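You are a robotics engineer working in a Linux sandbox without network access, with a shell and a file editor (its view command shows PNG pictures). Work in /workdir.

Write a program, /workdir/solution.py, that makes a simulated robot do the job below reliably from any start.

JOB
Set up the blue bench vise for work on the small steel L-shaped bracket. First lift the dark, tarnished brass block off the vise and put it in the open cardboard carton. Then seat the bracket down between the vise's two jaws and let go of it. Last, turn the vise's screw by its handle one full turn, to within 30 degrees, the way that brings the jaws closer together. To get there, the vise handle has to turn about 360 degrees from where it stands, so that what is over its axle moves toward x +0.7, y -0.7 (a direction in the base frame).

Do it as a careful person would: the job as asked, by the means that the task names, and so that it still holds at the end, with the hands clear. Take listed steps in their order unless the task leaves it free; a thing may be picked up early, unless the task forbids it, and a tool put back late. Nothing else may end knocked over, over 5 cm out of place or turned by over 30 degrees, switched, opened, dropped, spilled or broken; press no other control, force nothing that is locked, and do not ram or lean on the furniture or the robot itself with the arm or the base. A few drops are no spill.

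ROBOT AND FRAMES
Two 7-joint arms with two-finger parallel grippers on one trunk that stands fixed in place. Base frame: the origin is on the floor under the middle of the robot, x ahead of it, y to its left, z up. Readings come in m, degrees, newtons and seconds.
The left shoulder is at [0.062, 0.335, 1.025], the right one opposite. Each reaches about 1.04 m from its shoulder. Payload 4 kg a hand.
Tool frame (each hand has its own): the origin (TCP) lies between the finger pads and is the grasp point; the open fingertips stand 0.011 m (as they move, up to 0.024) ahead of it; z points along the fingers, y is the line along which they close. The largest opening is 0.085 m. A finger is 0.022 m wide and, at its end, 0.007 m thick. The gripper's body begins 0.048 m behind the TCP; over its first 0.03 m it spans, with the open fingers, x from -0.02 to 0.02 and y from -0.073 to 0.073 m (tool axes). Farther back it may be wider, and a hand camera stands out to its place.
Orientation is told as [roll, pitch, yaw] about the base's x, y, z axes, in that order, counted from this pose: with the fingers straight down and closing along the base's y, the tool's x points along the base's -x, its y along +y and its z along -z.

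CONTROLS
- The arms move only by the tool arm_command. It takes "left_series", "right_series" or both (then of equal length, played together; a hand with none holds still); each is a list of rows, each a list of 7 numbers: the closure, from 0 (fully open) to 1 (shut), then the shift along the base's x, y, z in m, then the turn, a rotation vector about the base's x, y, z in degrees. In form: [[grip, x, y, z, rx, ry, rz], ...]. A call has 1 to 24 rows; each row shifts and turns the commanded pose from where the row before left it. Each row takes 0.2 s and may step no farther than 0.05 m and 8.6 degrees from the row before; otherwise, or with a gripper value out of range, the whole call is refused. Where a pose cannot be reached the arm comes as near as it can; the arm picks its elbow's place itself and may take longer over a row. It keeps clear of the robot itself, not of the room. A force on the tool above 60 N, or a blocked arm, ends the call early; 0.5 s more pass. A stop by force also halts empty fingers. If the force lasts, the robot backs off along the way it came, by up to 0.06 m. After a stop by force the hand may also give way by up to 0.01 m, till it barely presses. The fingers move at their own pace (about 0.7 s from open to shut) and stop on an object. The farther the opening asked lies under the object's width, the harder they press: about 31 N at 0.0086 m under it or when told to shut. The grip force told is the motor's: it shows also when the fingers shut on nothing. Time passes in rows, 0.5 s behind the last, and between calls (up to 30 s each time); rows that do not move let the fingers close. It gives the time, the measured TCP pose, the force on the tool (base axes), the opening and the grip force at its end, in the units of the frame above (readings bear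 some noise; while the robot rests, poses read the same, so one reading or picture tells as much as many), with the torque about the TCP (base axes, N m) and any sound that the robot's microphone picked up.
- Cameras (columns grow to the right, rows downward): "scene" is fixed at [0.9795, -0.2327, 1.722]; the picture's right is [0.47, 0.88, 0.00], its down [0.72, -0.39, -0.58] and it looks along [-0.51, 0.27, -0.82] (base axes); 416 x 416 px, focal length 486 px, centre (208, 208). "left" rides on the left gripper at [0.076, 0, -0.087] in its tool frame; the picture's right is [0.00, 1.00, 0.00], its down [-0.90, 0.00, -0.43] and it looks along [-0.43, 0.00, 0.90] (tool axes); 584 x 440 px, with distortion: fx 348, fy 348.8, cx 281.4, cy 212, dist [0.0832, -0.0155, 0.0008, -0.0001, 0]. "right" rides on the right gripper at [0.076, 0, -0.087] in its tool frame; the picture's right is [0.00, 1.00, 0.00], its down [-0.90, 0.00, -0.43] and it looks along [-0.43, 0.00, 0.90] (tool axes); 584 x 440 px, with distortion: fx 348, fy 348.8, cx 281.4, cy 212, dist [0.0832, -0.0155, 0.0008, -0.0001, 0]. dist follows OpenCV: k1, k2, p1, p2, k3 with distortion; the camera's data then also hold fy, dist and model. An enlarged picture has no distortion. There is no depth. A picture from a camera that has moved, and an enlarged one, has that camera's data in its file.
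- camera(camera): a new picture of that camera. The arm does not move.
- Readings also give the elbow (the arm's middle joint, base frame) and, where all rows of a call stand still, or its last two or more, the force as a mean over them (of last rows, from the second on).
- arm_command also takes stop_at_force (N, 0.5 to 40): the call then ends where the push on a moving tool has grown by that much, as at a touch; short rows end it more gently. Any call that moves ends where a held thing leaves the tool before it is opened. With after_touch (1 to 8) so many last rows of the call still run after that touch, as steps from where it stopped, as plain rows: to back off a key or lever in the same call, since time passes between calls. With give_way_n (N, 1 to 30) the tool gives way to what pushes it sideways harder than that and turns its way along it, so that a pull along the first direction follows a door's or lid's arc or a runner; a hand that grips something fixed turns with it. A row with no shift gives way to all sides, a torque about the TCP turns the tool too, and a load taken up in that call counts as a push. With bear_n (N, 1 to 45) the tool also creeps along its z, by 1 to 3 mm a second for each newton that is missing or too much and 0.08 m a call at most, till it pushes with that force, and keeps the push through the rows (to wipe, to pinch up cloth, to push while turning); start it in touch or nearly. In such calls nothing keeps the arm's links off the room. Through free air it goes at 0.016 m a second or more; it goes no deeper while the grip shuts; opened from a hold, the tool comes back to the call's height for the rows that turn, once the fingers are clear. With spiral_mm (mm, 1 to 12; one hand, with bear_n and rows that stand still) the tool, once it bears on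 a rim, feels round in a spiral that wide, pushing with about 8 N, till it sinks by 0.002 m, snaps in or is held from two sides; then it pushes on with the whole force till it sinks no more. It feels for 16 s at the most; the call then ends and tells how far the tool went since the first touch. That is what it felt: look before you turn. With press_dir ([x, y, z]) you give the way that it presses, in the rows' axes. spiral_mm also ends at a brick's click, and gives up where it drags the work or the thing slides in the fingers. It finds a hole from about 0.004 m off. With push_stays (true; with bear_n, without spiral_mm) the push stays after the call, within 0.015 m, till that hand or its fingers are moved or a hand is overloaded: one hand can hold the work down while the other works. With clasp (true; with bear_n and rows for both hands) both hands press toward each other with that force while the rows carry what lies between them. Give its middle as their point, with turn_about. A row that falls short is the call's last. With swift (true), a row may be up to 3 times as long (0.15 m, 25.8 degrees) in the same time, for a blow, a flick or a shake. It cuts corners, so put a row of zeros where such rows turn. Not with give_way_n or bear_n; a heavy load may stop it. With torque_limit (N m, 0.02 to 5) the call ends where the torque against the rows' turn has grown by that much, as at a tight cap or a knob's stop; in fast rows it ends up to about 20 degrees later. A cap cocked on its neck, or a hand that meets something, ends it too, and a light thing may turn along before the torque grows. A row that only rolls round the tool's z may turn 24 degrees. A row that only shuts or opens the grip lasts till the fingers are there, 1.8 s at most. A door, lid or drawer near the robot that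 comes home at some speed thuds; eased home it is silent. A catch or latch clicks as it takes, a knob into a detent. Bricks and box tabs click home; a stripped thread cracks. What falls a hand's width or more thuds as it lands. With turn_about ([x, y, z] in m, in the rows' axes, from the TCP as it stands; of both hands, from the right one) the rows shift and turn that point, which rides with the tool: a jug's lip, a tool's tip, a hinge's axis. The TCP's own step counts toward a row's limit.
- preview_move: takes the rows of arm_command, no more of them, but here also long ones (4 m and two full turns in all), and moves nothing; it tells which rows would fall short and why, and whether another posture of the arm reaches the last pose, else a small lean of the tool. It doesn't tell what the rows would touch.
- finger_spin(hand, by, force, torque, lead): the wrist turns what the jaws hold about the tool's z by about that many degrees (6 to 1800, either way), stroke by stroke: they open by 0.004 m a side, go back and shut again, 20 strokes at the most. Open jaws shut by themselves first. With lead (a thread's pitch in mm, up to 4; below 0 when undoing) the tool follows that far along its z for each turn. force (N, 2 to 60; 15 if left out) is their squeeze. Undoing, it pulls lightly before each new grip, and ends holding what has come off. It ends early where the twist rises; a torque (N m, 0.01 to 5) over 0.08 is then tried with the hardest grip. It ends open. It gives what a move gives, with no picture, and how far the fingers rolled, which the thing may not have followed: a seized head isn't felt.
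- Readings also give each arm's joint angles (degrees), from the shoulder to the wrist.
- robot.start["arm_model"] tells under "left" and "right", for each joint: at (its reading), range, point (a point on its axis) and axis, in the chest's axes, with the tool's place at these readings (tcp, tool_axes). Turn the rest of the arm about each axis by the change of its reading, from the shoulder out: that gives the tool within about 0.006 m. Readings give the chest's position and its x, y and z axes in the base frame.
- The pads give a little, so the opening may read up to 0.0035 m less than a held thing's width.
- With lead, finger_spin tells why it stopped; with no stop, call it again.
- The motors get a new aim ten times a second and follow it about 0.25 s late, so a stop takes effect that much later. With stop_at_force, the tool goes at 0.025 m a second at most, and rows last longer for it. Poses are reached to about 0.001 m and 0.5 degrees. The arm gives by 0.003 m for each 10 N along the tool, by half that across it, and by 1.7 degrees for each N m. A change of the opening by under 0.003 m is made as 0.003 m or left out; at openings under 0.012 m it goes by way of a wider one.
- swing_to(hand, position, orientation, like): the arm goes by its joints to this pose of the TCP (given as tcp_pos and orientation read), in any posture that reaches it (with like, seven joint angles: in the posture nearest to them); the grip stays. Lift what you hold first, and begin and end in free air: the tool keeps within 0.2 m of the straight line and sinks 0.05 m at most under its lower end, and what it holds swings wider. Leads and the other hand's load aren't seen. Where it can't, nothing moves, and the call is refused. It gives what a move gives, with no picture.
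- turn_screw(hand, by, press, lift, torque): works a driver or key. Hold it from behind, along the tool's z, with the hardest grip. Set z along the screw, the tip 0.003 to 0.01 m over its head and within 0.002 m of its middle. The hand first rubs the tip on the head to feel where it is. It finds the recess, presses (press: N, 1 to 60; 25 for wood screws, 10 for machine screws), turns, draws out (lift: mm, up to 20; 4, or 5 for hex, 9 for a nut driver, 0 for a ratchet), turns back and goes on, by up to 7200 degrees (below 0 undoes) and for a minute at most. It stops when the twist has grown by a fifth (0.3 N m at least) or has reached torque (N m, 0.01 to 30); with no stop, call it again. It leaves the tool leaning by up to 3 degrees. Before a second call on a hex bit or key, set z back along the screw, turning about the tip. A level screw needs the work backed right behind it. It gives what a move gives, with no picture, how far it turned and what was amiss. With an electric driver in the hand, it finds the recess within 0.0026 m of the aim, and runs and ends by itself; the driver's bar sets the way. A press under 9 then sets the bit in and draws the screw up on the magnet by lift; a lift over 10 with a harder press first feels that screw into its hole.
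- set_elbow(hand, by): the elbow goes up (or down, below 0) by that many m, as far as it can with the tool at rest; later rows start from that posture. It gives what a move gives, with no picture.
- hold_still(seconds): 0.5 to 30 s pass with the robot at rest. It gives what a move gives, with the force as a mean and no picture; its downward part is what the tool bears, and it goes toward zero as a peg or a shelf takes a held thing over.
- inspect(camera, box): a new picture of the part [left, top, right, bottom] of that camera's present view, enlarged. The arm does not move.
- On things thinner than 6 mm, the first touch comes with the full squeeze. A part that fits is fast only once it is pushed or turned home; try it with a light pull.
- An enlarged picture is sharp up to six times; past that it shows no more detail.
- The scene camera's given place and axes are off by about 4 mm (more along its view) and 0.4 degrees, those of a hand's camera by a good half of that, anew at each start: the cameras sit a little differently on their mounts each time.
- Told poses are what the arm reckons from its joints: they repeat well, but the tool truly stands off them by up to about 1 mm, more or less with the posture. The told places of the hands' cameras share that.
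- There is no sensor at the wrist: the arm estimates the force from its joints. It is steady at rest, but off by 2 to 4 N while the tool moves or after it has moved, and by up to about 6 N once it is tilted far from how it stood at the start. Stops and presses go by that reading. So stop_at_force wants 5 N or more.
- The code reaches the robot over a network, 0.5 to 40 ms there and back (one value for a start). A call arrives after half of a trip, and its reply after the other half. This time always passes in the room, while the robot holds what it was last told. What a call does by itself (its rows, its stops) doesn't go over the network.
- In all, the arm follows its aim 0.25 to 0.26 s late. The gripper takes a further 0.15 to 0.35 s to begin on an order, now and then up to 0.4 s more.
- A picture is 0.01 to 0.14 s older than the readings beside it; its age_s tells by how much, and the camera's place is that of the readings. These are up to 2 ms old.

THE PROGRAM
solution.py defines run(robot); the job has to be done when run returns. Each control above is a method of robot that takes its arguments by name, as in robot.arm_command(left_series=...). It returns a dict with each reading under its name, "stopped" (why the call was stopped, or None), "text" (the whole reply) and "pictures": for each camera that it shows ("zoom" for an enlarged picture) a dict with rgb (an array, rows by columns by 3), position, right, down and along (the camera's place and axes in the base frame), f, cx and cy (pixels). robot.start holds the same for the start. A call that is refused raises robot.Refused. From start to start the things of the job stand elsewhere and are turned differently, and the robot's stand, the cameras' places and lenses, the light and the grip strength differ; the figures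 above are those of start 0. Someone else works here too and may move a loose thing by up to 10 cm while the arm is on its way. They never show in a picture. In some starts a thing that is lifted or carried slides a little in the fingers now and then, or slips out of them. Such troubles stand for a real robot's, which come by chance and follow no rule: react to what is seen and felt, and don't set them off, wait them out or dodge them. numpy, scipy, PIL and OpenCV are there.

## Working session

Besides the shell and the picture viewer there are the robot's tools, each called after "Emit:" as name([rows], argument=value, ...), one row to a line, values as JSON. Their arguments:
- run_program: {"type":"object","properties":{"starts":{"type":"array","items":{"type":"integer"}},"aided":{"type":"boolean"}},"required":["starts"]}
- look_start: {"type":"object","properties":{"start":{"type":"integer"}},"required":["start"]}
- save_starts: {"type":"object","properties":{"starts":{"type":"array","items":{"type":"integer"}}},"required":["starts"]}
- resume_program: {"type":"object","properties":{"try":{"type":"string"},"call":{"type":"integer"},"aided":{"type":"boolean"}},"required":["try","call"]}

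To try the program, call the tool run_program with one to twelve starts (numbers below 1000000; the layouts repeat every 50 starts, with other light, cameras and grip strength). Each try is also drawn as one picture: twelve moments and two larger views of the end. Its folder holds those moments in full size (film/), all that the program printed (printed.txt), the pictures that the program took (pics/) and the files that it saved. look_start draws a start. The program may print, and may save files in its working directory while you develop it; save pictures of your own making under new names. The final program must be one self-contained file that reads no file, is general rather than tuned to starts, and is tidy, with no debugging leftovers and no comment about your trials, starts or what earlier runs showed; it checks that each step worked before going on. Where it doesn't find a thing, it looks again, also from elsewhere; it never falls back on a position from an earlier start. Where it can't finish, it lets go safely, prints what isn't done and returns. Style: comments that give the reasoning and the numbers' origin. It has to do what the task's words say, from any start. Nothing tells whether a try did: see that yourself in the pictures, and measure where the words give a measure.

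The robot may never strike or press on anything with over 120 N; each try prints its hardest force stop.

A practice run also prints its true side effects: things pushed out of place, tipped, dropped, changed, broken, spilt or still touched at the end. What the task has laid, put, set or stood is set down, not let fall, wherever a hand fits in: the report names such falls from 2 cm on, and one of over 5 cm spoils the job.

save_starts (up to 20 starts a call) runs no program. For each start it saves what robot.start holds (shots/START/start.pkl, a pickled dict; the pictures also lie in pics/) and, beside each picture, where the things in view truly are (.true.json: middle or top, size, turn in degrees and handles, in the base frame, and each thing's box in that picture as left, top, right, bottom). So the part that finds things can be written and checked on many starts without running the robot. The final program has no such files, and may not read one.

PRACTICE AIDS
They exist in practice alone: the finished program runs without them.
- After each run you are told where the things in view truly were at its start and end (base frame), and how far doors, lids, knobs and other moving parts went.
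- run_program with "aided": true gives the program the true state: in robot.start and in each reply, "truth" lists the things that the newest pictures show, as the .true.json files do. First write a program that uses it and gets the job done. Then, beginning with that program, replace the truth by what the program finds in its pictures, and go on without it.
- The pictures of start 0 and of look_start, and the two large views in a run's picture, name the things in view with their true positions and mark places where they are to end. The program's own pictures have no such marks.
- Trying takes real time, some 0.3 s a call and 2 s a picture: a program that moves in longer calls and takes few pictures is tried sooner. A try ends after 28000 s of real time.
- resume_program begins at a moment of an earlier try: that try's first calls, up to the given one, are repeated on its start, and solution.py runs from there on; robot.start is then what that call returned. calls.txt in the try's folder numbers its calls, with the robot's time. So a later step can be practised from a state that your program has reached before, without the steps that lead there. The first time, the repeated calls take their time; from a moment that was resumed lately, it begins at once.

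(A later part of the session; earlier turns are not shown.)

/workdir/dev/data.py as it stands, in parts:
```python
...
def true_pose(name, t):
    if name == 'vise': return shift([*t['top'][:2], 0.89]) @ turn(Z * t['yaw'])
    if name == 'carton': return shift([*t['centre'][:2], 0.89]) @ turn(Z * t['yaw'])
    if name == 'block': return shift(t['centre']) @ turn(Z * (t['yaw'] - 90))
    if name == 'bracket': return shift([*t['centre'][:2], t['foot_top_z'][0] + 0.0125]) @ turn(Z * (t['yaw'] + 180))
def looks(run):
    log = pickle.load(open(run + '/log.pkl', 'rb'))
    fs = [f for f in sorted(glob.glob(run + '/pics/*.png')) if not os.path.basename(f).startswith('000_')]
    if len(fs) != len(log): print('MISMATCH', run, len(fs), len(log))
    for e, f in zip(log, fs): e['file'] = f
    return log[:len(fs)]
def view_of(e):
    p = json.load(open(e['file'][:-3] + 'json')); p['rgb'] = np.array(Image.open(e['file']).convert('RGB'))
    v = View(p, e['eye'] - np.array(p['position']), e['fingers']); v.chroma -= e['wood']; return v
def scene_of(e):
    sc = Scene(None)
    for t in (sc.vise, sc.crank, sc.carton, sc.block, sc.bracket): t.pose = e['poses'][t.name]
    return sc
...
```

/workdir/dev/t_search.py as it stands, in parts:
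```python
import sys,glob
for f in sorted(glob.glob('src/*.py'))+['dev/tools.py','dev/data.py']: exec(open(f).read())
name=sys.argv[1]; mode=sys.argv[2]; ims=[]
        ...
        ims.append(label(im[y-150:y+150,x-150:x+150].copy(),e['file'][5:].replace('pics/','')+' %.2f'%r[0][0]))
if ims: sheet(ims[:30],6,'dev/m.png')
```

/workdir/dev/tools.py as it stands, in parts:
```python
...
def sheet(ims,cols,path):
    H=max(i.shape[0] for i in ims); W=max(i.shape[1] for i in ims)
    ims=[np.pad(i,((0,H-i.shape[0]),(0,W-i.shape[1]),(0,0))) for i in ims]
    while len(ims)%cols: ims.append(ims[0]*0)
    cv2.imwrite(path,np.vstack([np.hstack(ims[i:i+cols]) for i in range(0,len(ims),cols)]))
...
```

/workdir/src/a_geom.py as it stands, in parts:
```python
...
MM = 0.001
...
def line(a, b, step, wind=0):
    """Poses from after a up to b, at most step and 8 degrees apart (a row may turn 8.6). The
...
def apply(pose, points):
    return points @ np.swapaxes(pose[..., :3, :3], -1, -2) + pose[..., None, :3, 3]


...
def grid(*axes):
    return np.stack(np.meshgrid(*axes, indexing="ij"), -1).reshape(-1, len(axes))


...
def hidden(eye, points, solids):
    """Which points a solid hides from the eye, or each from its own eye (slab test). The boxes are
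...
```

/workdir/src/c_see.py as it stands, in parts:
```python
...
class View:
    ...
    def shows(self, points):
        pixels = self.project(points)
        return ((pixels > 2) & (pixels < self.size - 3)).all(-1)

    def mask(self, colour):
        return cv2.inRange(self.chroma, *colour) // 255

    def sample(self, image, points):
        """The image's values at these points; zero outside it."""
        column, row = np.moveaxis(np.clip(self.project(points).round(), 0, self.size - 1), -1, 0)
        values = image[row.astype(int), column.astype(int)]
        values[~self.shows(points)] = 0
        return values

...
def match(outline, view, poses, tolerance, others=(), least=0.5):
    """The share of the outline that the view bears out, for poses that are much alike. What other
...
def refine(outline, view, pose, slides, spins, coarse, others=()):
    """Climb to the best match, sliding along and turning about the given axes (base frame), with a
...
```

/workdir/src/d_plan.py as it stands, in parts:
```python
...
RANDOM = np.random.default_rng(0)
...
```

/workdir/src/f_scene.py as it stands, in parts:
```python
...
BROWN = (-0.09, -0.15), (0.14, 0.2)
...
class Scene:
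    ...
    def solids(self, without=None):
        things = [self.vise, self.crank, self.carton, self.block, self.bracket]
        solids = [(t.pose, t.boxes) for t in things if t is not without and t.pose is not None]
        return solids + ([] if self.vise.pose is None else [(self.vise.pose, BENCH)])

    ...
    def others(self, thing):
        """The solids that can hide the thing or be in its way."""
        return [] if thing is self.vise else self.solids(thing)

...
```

View /workdir/runs/008_start14/film.png

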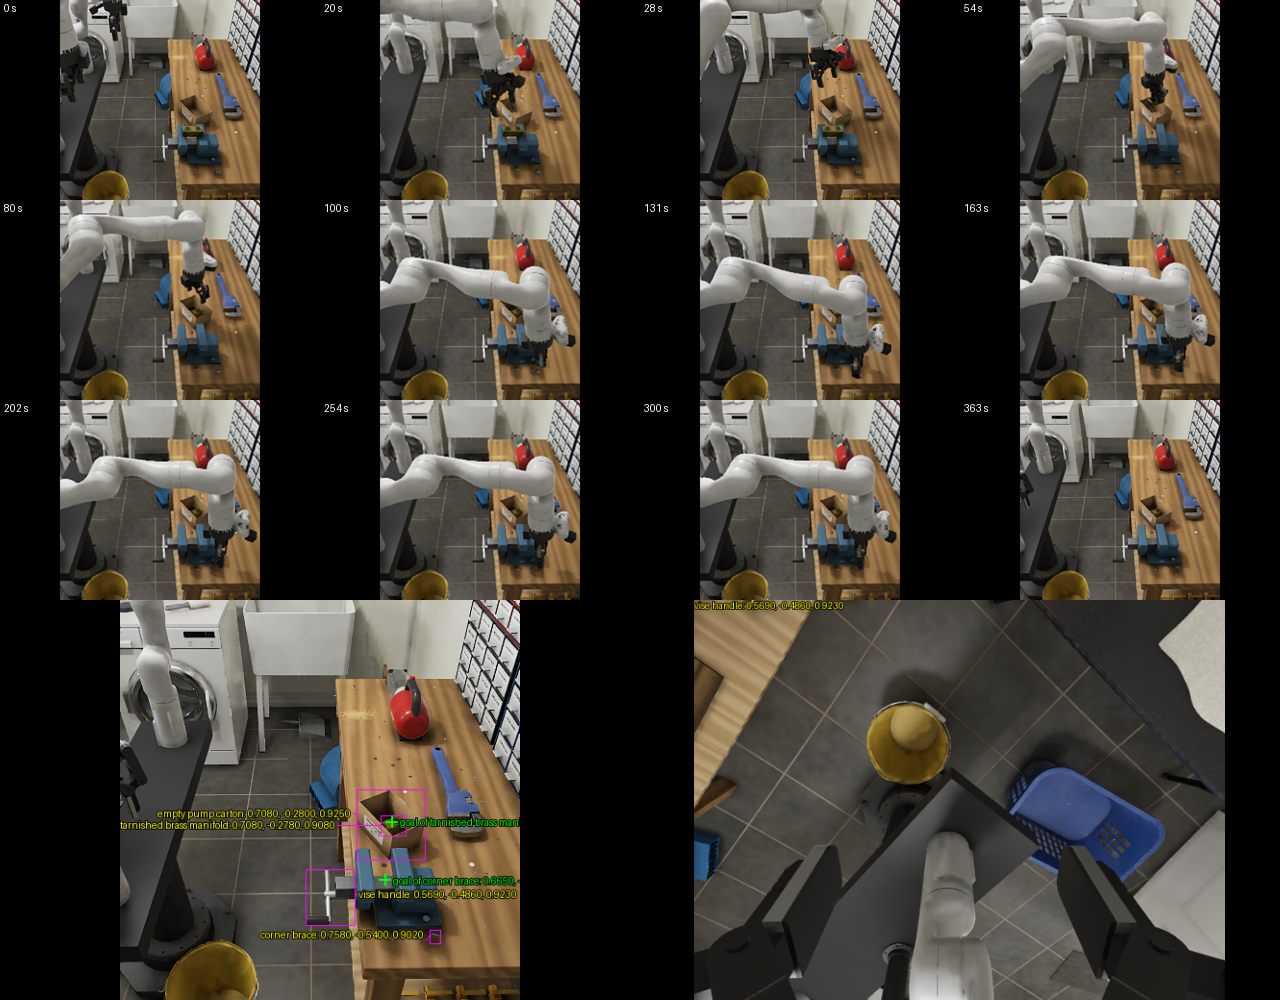

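```bash
cd /workdir && for s in 4 16; do echo == $s; cut -c1-170 runs/008_start$s/printed.txt | sed '/^Traceback/,$d' | sed 's/ F\[[^]]*\]//; s/stopped in row/ST/; s/(.* hand): .*//' | grep -v "n1 g\|  search\|advance short 0" | sed -n '/^  plan/,$p' | head -78; done; grep -h '!!\|Trying' runs/008_start30/printed.txt
```

```text
== 4
  plan 4s [] r w28 c0.2 lean27@88 tilt1 | r w28 c0.9 lean23@171 tilt5 |
   #31 r n10 g0.00  t62.3 p[ 764.4 -112.2 1093.1] w85.1 q[ 9 47 -8 32 -7 78 31]  
   #35 r n12 g0.46 S7 t67.5 p[ 764.8 -113.5 1033.8] w45.8 q[ 8 46 -9 46 -7 66 34]  
  advance short 1.3
   #37 r n7 g1.00 S20 t72.1 p[ 764.6 -112.5 1093.9] w28.0 q[ 9 47 -8 32 -7 77 32]  
  picked w28.0
   #39 r n24 g1.00  t77.7 p[ 393.5  274.4 1043.2] w28.0 q[ 46  54 -25  29   1  89  70]  
   #40 r n3 g1.00  t79.0 p[ 375.8  292.  1020.5] w28.0 q[ 48  55 -26  30   1  87  72]  
  in hand 0.94 block True err [ 0.6 -1.6 -3.5] [-1.8 -6.  -0.1] tilt5 moved [ 0.4 -0.2 -2.7] [1.4 0.  0. ]
  !!MISSED carton right #41
  placing 1s r w28 c0.9 lean24@170 tilt5 detour 0.03
   #43 r n17 g1.00 S7 t85.6 p[375.9 293.2 940.9] w28.0 q[ 44  56 -27  46   0  71  75]  
   #44 r n11 g1.00 S7 t88.3 p[375.9 293.5 929.9] w28.0 q[ 44  56 -27  47   0  69  76]  
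  advance short 4.7
   #45 r n10 g1.00  t90.8 p[ 375.3  293.7 1018.7] w28.0 q[ 47  55 -27  33   0  84  73]  
Trying again: the block did not touch down where it should.
   #47 r n13 g1.00  t94.2 p[ 375.4  293.6 1024.5] w28.0 q[ 47  55 -27  32   0  85  73]  
  in hand 0.93 block True err [ 0.6 -1.4 -2.4] [-1.7 -6.7 -0.4] tilt4 moved [ 0.2 -0.3  1.1] [1.6 0.  0. ]
  !!MISSED carton right #48
  placing 1s r w28 c1.2 lean24@170 tilt7 detour 0.02
   #50 r n17 g1.00 S7 t100.7 p[376.4 290.7 941.6] w28.0 q[ 44  56 -27  46   0  72  75]  
  advance short 1.6
   #51 r n12 g1.00 S7 t103.6 p[375.6 290.2 929.4] w28.0 q[ 43  56 -28  48   0  69  76]  
  advance short 4.4
   #52 r n10 g1.00  t106.2 p[ 374.5  291.5 1019.2] w28.0 q[ 46  54 -27  34   0  84  72]  
Trying again: the block did not touch down where it should.
   #54 r n13 g1.00  t109.6 p[ 375.8  291.  1022.1] w28.0 q[ 46  54 -27  33   0  85  73]  
  in hand 0.95 block True err [ 0.6 -1.3 -2.7] [-0.4 -5.2 -0.3] tilt4 moved [-0.2  0.4 -1. ] [-2.2  0.  -0. ]
  !!MISSED carton right #55
  placing 1s r w28 c0.8 lean24@169 tilt5 detour 0.01
   #57 r n17 g1.00 S7 t115.9 p[375.4 290.5 939.8] w28.0 q[ 44  55 -27  48   0  70  74]  
   #58 r n10 g1.00 S7 t118.7 p[375.4 290.6 930.2] w28.0 q[ 44  56 -27  48   0  70  75] ST 10 
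  advance short 5.4
   #60 r n9 g0.58 S20 t124.0 p[ 375.   290.2 1020. ] w36.7 q[ 46  54 -27  34   1  84  72]  
  !!WRONG bracket scene #65 791 mm 59 deg
   #68 r n24 g0.00  t137.2 p[ 313.8 -231.5 1141.4] w85.1 q[ 8 -4 -2 94 -9 94 13]  
   #69 r n17 g0.00  t141.1 p[ 271.8 -586.7 1223.3] w85.1 q[-23   4  31  71  -2 106   3]  
   preview: ['row 15, 16, 17, 18, 19, 20, 21, 22, 23, 24 (row 15: joint 6, 7 at its end (1 is at the shoulder); short by 0.04 m and 20.0 degrees; another posture of the a
   preview: ['row 13, 14, 15, 16, 17, 18, 19, 20, 21, 22, 23, 24 (row 13: joint 6, 7 at its end (1 is at the shoulder); short by 0.019 m and 10.0 degrees; another posture
   #73 l n24 g0.00 S15 t164.5 p[ 512.8  230.8 1224.7] w85.1 q[  8   8  -5  69   0  84 -24]  
   #74 l n18 g0.00 S15 t181.2 p[ 793.7   83.6 1049.4] w85.1 q[ 18  49  -6  36   8  67 -17]  
  plan 5s [] r w14 c1.5 lean38@60 tilt1 | r w14 c1.8 lean24@90 tilt14 |
   #78 l n24 g0.00 S15 t211.6 p[ 394.5  317.2 1226.4] w85.1 q[  1  -5   2  79  -3  93 -24]  
   #79 l n18 g0.00 S15 t229.0 p[ 273.5  589.1 1226. ] w85.1 q[-17   5  39  69  -4 108   5]  
   #81 r n24 g0.00  t235.2 p[ 490.  -192.5 1223.1] w85.1 q[  3   4 -18  75   3  79 -32]  
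   #82 r n24 g0.00  t240.5 p[825.5  58.6 983.7] w85.1 q[ 27  60 -14  33  27  53 -26]  
   #87 r n13 g0.62 S7 t249.2 p[842.1  65.5 921.3] w31.5 q[ 27  65 -12  33  27  47 -28]  
  advance short 2.0
   #90 r n7 g0.62 S20 t254.8 p[824.1  61.  982. ] w31.8 q[ 27  59 -13  34  26  52 -27]  
Trying again: the fingers did not close on the bracket as planned.
  plan 4s [] r w14 c2.1 lean44@77 tilt0 | r w14 c2.9 lean25@90 tilt20 |
solution.py:140: RuntimeWarning: invalid value encountered in sqrt
  *crossed / np.sqrt(1 + 1e-9 - a ** 2)])
solution.py:141: RuntimeWarning: invalid value encountered in minimum
  np.minimum.at(least, i, apart.max(0))
  plan 5s ['source'] r w2 c0.1 lean21@89 tilt0 | r w2 c0.4 lean22@75 tilt5 |
  plan 5s ['afterwards'] l w14 c0.5 lean43@75 tilt1 | l w14 c0.3 lean40@-10 tilt3 |
   #95 r n24 g0.00  t278.3 p[ 488.  -191.5 1225.4] w85.1 q[  6   3 -14  75   3  78 -31]  
   #96 r n24 g0.00  t283.6 p[ 271.8 -589.3 1225.6] w85.1 q[-22   4  33  69  -3 107   5]  
   preview: ['row 14, 15, 16, 17, 18, 19, 20, 21, 22, 23, 24 (row 14: joint 6, 7 at its end (1 is at the shoulder); short by 0.027 m and 14.0 degrees; another posture of 
   preview: ['row 18, 19, 20, 21, 22, 23, 24 (row 18: joint 7 at its end (1 is at the shoulder); short by 0.019 m and 11.0 degrees; another posture of the arm reaches the
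   preview: ['row 12, 13, 14, 15, 16, 17, 18, 19, 20, 21, 22, 23, 24 (row 12: joint 6, 7 at its end (1 is at the shoulder); short by 0.017 m and 9.0 degrees; another post
   #101 l n24 g0.00 S15 t307.4 p[ 514.6  285.9 1071.5] w85.1 q[  6   8 -15 100  27  57 -70]  
   #102 l n17 g0.00 S15 t323.9 p[859.9 141.2 979.5] w85.1 q[ 23  62 -10  33  49  65 -70]  
   #107 l n13 g0.62 S7 t331.2 p[861.4 140.7 921.7] w31.8 q[ 22  64 -10  39  52  59 -76]  
  advance short 1.4
   #109 l n7 g1.00 S20 t335.3 p[861.3 141.5 981.5] w14.0 q[ 22  62 -11  33  50  66 -69]  
  picked w14.0
   #111 l n24 g1.00 S15 t354.7 p[650.2 137.2 980.7] w14.0 q[-35  53 -74  91  42  37  14]  
  in hand 0.76 bracket True err [-0.2 -1.3  0.1] [2.2 2.1 1. ] tilt3 moved [-0.6  0.  -0.6] [0. 0. 0.]
  placing 0s l w14 c0.3 lean40@-10 tilt3 detour 0.00
   #115 l n12 g1.00 S7 t360.5 p[674.6 129.2 927.1] w14.0 q[-30  58 -68  89  45  32  15]  
   #116 l n9 g1.00 S7 t362.7 p[674.9 128.9 922.1] w14.0 q[-30  58 -67  90  45  32  15] ST 9 
  advance short 8.1
   #118 l n6 g0.74 S20 t366.8 p[674.4 129.6 982. ] w22.0 q[-31  54 -72  86  40  39  17]  
  plan 3s [] r w2 c0.1 lean21@87 tilt3 | r w2 c0.4 lean22@75 tilt5 |
   #123 l n24 g0.00 S15 t396.9 p[ 325.5  348.9 1224.3] w85.1 q[-109   26 -127   84   10   98  -22]  
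   #124 l n15 g0.00 S15 t411.4 p[ 271.4  589.4 1224.5] w85.1 q[-106   25  -96   67   27  113  -28]  
== 16
  plan 4s [] r w28 c0.7 lean32@90 tilt0 | r w28 c2.2 lean16@93 tilt15 |
   #27 r n8 g0.00  t48.6 p[ 781.6  -93.7 1098.8] w85.2 q[  8  48 -12  34  -8  72  33]  
   #31 r n13 g0.46 S7 t54.5 p[ 780.9  -94.2 1038.8] w46.5 q[  7  47 -12  46  -8  61  34]  
   #33 r n7 g1.00 S20 t59.2 p[ 780.2  -94.2 1098.7] w27.9 q[  8  48 -12  33  -8  73  32]  
  picked w27.9
   #35 r n24 g1.00  t64.8 p[ 495.7  218.9 1053.3] w27.9 q[50 46 -8 38  7 80 -5]  
  in hand 0.89 block True err [-0.8  1.8 -0.7] [-12.5  10.8  -0.1] tilt15 moved [1.7 0.1 0.2] [1.2 0.  0. ]
  !!MISSED carton right #37
  placing 1s r w28 c2.4 lean17@94 tilt16 detour 0.03
   #39 r n17 g1.00 S7 t72.5 p[508.3 228.3 954.4] w27.9 q[49 49 -7 50  7 64 -6]  
  advance short 1.5
   #40 r n10 g1.00 S7 t75.2 p[508.6 228.3 947.4] w27.9 q[49 49 -7 52  8 62 -6] ST 10 
  advance short 6.8
   #42 r n10 g0.58 S20 t80.7 p[ 508.9  228.  1037.1] w36.3 q[49 48 -7 37  7 78 -5]  
  !!WRONG bracket scene #47 290 mm 147 deg
   #50 r n8 g0.00  t91.9 p[ 448.8  271.6 1060.6] w85.2 q[ 56  45  -7  40   8  75 -12]  
  plan 5s [] r w2 c3.0 lean19@135 tilt8 | r w2 c1.4 lean26@85 tilt8 |
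solution.py:140: RuntimeWarning: invalid value encountered in sqrt
  *crossed / np.sqrt(1 + 1e-9 - a ** 2)])
solution.py:141: RuntimeWarning: invalid value encountered in minimum
  np.minimum.at(least, i, apart.max(0))
  plan 5s ['source'] r w2 c0.3 lean29@93 tilt0 | r w2 c1.1 lean27@73 tilt7 |
  plan 6s ['afterwards'] l w2 c0.0 lean10@-21 tilt0 | l w2 c0.1 lean10@77 tilt0 |
   #54 r n24 g0.00  t115.7 p[ 340.3 -254.7 1162.6] w85.2 q[ 24  -8  12  93  -3  89 -24]  
   #55 r n16 g0.00  t119.4 p[ 271.7 -588.7 1226.6] w85.2 q[ -4   5  54  70  -4 107   6]  
   #57 l n24 g0.00 S15 t138.4 p[ 431.8  310.3 1128. ] w85.2 q[  6   5  13  88 -11  85  73]  
   #58 l n6 g0.00 S15 t144.9 p[467.9 308.4 983.3] w85.2 q[  4  15  11 103 -15  60  79]  
   #63 l n13 g0.76 S7 t152.3 p[468.5 306.2 923.8] w19.5 q[  5  19  12 109 -18  50  85]  
  advance short 1.1
   #65 l n6 g1.00 S20 t156.4 p[469.  306.3 984.1] w2.1 q[  6  15  13 103 -15  61  80]  
  picked w2.1
   #67 l n23 g1.00  t161.7 p[716.2 143.5 983.7] w2.1 q[ 27  53  26  38 -14  85 -43]  
  in hand 0.86 bracket True err [-3.5 -2.1 -8.7] [-0.8  0.7  0. ] tilt1 moved [-4.2  0.2 -9.4] [-0.   0.6  0. ]
  placing 0s l w2 c0.0 lean10@75 tilt1 detour 0.04
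   #70 l n11 g1.00 S7 t165.9 p[716.3 147.1 936.3] w2.1 q[ 28  53  26  46 -14  76 -43]  
  advance short 1.0
   #71 l n9 g1.00 S7 t168.3 p[716.5 145.8 924.9] w2.1 q[ 28  54  26  48 -14  74 -43]  
  advance short 1.0
   #72 l n7 g1.00  t170.2 p[716.3 146.6 992.3] w2.1 q[ 27  52  26  37 -13  86 -43]  
Trying again: the bracket did not touch down where it should.
   #74 l n5 g1.00  t171.9 p[716.3 146.4 992.2] w2.1 q[ 27  52  26  38 -13  85 -43]  
  in hand 0.84 bracket True err [-2.8 -1.8 -7.9] [-2.5  2.4  0. ] tilt1 moved [0.4 0.2 0.3] [-0.   2.9  0. ]
  placing 0s l w2 c0.0 lean13@75 tilt1 detour 0.02
   #77 l n11 g1.00 S7 t176.3 p[717.  145.8 936.7] w2.1 q[ 30  52  28  48 -14  74 -43]  
   #78 l n9 g1.00 S7 t178.7 p[716.1 146.3 924.9] w2.1 q[ 30  53  28  50 -14  72 -43]  
   #79 l n7 g1.00  t180.6 p[716.  146.3 991.5] w2.1 q[ 29  51  28  42 -13  82 -43]  
Trying again: the bracket did not touch down where it should.
   #81 l n5 g1.00  t182.3 p[716.  146.3 991.5] w2.1 q[ 29  51  28  42 -13  82 -43]  
  in hand 0.83 bracket True err [-3.6 -1.4 -9.2] [-0.8  0.6  0. ] tilt2 moved [-0.5  0.  -1.7] [ 0.  -0.1 -0. ]
  placing 1s l w2 c0.0 lean13@75 tilt1 detour 0.01
   #84 l n12 g1.00 S7 t186.8 p[715.5 146.7 938.5] w2.1 q[ 30  52  28  50 -13  73 -43]  
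  advance short 1.3
   #85 l n9 g1.00 S7 t189.1 p[716.8 146.8 926. ] w2.1 q[ 30  52  28  51 -13  71 -43]  
   #86 l n7 g1.00  t191.0 p[716.4 147.2 994.4] w2.1 q[ 29  51  27  41 -12  82 -44]  
Trying again: the bracket did not touch down where it should.
   #88 l n5 g1.00  t192.8 p[716.9 146.8 993.4] w2.1 q[ 29  51  27  41 -12  82 -44]  
  in hand 0.85 bracket True err [-2.7 -1.6 -9.3] [-1.2  1.2  0. ] tilt2 moved [0.2 0.2 1. ] [0.  0.5 0. ]
  placing 0s l w2 c0.0 lean13@75 tilt1 detour 0.01
   #91 l n12 g1.00 S7 t197.4 p[717.  147.7 937. ] w2.1 q[ 30  52  27  49 -12  73 -43]  
   #92 l n9 g1.00 S7 t199.7 p[717.2 146.6 925. ] w2.1 q[ 30  52  27  51 -12  71 -43]  
   #93 l n7 g1.00  t201.7 p[717.7 147.8 993.5] w2.1 q[ 28  51  27  40 -12  82 -44]  
Trying again: the bracket did not touch down where it should.
   #95 l n5 g1.00  t203.4 p[716.7 147.3 992.2] w2.1 q[ 29  50  27  42 -12  80 -44]  
  in hand 0.86 bracket True err [-3.4 -0.9 -8.3] [-1.   0.5 -0. ] tilt3 moved [0.2 0.  0.3] [ 0.  0. -0.]
  placing 0s l w2 c0.0 lean13@74 tilt1 detour 0.00
   #98 l n11 g1.00 S7 t207.6 p[717.  146.2 937.4] w2.1 q[ 31  52  28  50 -13  72 -43]  
  advance short 1.1
   #99 l n9 g1.00 S7 t209.9 p[717.1 147.6 925. ] w2.1 q[ 31  52  28  52 -13  70 -43]  
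   #100 l n7 g1.00  t211.9 p[717.3 148.3 992. ] w2.1 q[ 29  50  28  42 -12  81 -43]  
Trying again: the bracket did not touch down where it should.
  placing 1s l w2 c0.0 lean13@75 tilt1 detour 0.00
   #102 l n5 g1.00  t214.1 p[717.1 148.  991.9] w2.1 q[ 29  50  28  42 -12  81 -43]  
  in hand 0.86 bracket True err [-3.3 -1.2 -9.3] [-0.9  0.6 -0. ] tilt3 moved [-0.2  0.2 -0.8] [-0.   0.1  0. ]
  placing 1s l w2 c0.0 lean13@75 tilt1 detour 0.01
   #105 l n12 g1.00 S7 t218.6 p[717.1 147.9 937.1] w2.1 q[ 30  52  27  50 -12  72 -43]  
  advance short 1.0
   #106 l n8 g1.00 S7 t220.8 p[717.2 147.8 925. ] w2.1 q[ 30  52  27  52 -13  70 -43]  
   #107 l n7 g1.00  t222.7 p[716.9 149.1 993.6] w2.1 q[ 29  50  27  42 -12  81 -44]  
  !!MISSED carton left #33
  !!MISSED block left #40
  !!WRONG bracket scene #42 410 mm 91 deg
  !!WRONG bracket left #46 273 mm 95 deg
  !!WRONG bracket left #52 302 mm 61 deg
Trying again: the fingers did not close on the bracket as planned.
```

```bash
cd /workdir && cat > dev/col2.py <<'EOF'
import sys,glob
for f in sorted(glob.glob('src/*.py'))+['dev/tools.py','dev/data.py']: exec(open(f).read())
D={k:[] for k in ('bracket','block','vise','carton','fingers','wood','floor')}
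for run in sys.argv[1:]:
  ref={}
  for e in looks(run):
    if e['poses']['vise'] is None or e['n']>120: continue
    v=view_of(e); sc=scene_of(e); L=v.log.mean(2)
    w=v.mask(BROWN)>0
    if not e['box'] and w.mean()>0.12: ref[e['camera']]=np.median(L[w])
    if e['camera'] not in ref or e['camera']=='scene': continue
    img=np.dstack([v.chroma,L-ref[e['camera']]])
    for name in ('bracket','block','vise','carton'):
        t=e['truth'].get(name); th=getattr(sc,name)
        if t is None or name not in e['shown'] or e['held']==name or (t.get('tilt') or 0)>2: continue
        P=true_pose(name,t)
        if not v.shows(apply(P,th.corners)).all(): continue
        P=refine(th.outline,v,P,[X,Y],[],2*MM,sc.others(th)+v.fingers)
        if match(th.outline,v,P[None],.6*MM,sc.others(th)+v.fingers,.8)[0]<0.45: continue
        b=apply(P,th.body); b=b[v.shows(b)&~hidden(v.eye,b,sc.solids(th)*(name!='carton' or 1)+v.fingers)]
        D[name].append(v.sample(img,b))
    if not e['box']:
        V=sc.vise.pose
        for name,pts in (('wood',apply(V,grid(np.arange(-.2,.1,.02),np.arange(-.02,.16,.02),[0]))),('floor',apply(V,grid(np.arange(-.4,.1,.02),np.arange(-.2,-.06,.02),[0])))):
            pts=pts[v.shows(pts)&~hidden(v.eye,pts,sc.solids()[:-1]+v.fingers)]; D[name].append(v.sample(img,pts))
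        f=apply(v.fingers[0][0],np.vstack([grid(*np.linspace(b[0:6:2],b[1:6:2],7)[1::2].T) for b in v.fingers[0][1][:2]])); D['fingers'].append(v.sample(img,f[v.shows(f)]))
pickle.dump(D,open('/tmp/col.pkl','wb'))
C=dict(wood=(0,128,255),floor=(90,90,90),fingers=(255,0,255),vise=(255,80,0),carton=(0,0,160),block=(0,220,0),bracket=(255,255,255))
ims=[]
for (i,j,ri,rj) in ((0,1,(-1,.4),(-.9,.7)),(0,2,(-1,.4),(-2,1)),(1,2,(-.9,.7),(-2,1))):
    im=np.zeros((600,600,3),np.uint8)
    for g in np.arange(-2,1,.2):
        cv2.line(im,(int((g-ri[0])/np.ptp(ri)*600),0),(int((g-ri[0])/np.ptp(ri)*600),600),(40,40,40)); cv2.putText(im,'%.1f'%g,(int((g-ri[0])/np.ptp(ri)*600),595),0,.35,(200,200,200))
        y=600-int((g-rj[0])/np.ptp(rj)*600); cv2.line(im,(0,y),(600,y),(40,40,40)); cv2.putText(im,'%.1f'%g,(0,y),0,.35,(200,200,200))
    for k,c in C.items():
        d=np.vstack(D[k]); d=d[RANDOM.permutation(len(d))[:3000]]
        im[np.clip(600-(d[:,j]-rj[0])/np.ptp(rj)*600,0,599).astype(int),np.clip((d[:,i]-ri[0])/np.ptp(ri)*600,0,599).astype(int)]=c
    ims.append(im)
sheet(ims,3,'dev/m.png')
for k in D: print(k,len(D[k]),np.round(np.quantile(np.vstack(D[k]),[.02,.1,.5,.9,.98],axis=0).T,2).tolist())
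EOF
export OMP_NUM_THREADS=1; python dev/col2.py runs/007_start0 runs/008_*
```

```text
bracket 91 [[-0.3, -0.29, -0.27, -0.07, 0.01], [-0.43, -0.42, -0.39, -0.12, 0.05], [-0.66, -0.4, 0.22, 0.54, 0.69]]
block 42 [[-0.34, -0.31, -0.15, -0.07, -0.04], [-0.03, 0.0, 0.16, 0.26, 0.3], [-0.97, -0.82, -0.28, 0.19, 0.48]]
vise 28 [[-0.61, -0.59, -0.52, -0.26, -0.1], [-0.61, -0.6, -0.56, -0.0, 0.24], [-1.09, -0.84, -0.32, 0.07, 0.32]]
carton 23 [[-0.09, -0.05, -0.0, 0.05, 0.08], [-0.13, -0.09, -0.02, 0.03, 0.07], [-1.46, -1.12, -0.47, 0.12, 0.3]]
fingers 113 [[-0.26, -0.24, -0.21, -0.15, -0.1], [-0.39, -0.37, -0.33, -0.28, -0.22], [-1.58, -1.22, -1.01, -0.2, -0.02]]
wood 113 [[-0.22, -0.05, 0.0, 0.03, 0.04], [-0.32, -0.07, -0.0, 0.04, 0.06], [-0.97, -0.52, -0.01, 0.21, 0.3]]
floor 113 [[-0.44, -0.24, -0.21, -0.02, 0.06], [-0.63, -0.38, -0.32, 0.2, 0.66], [-1.42, -0.92, -0.44, 0.11, 0.36]]
```

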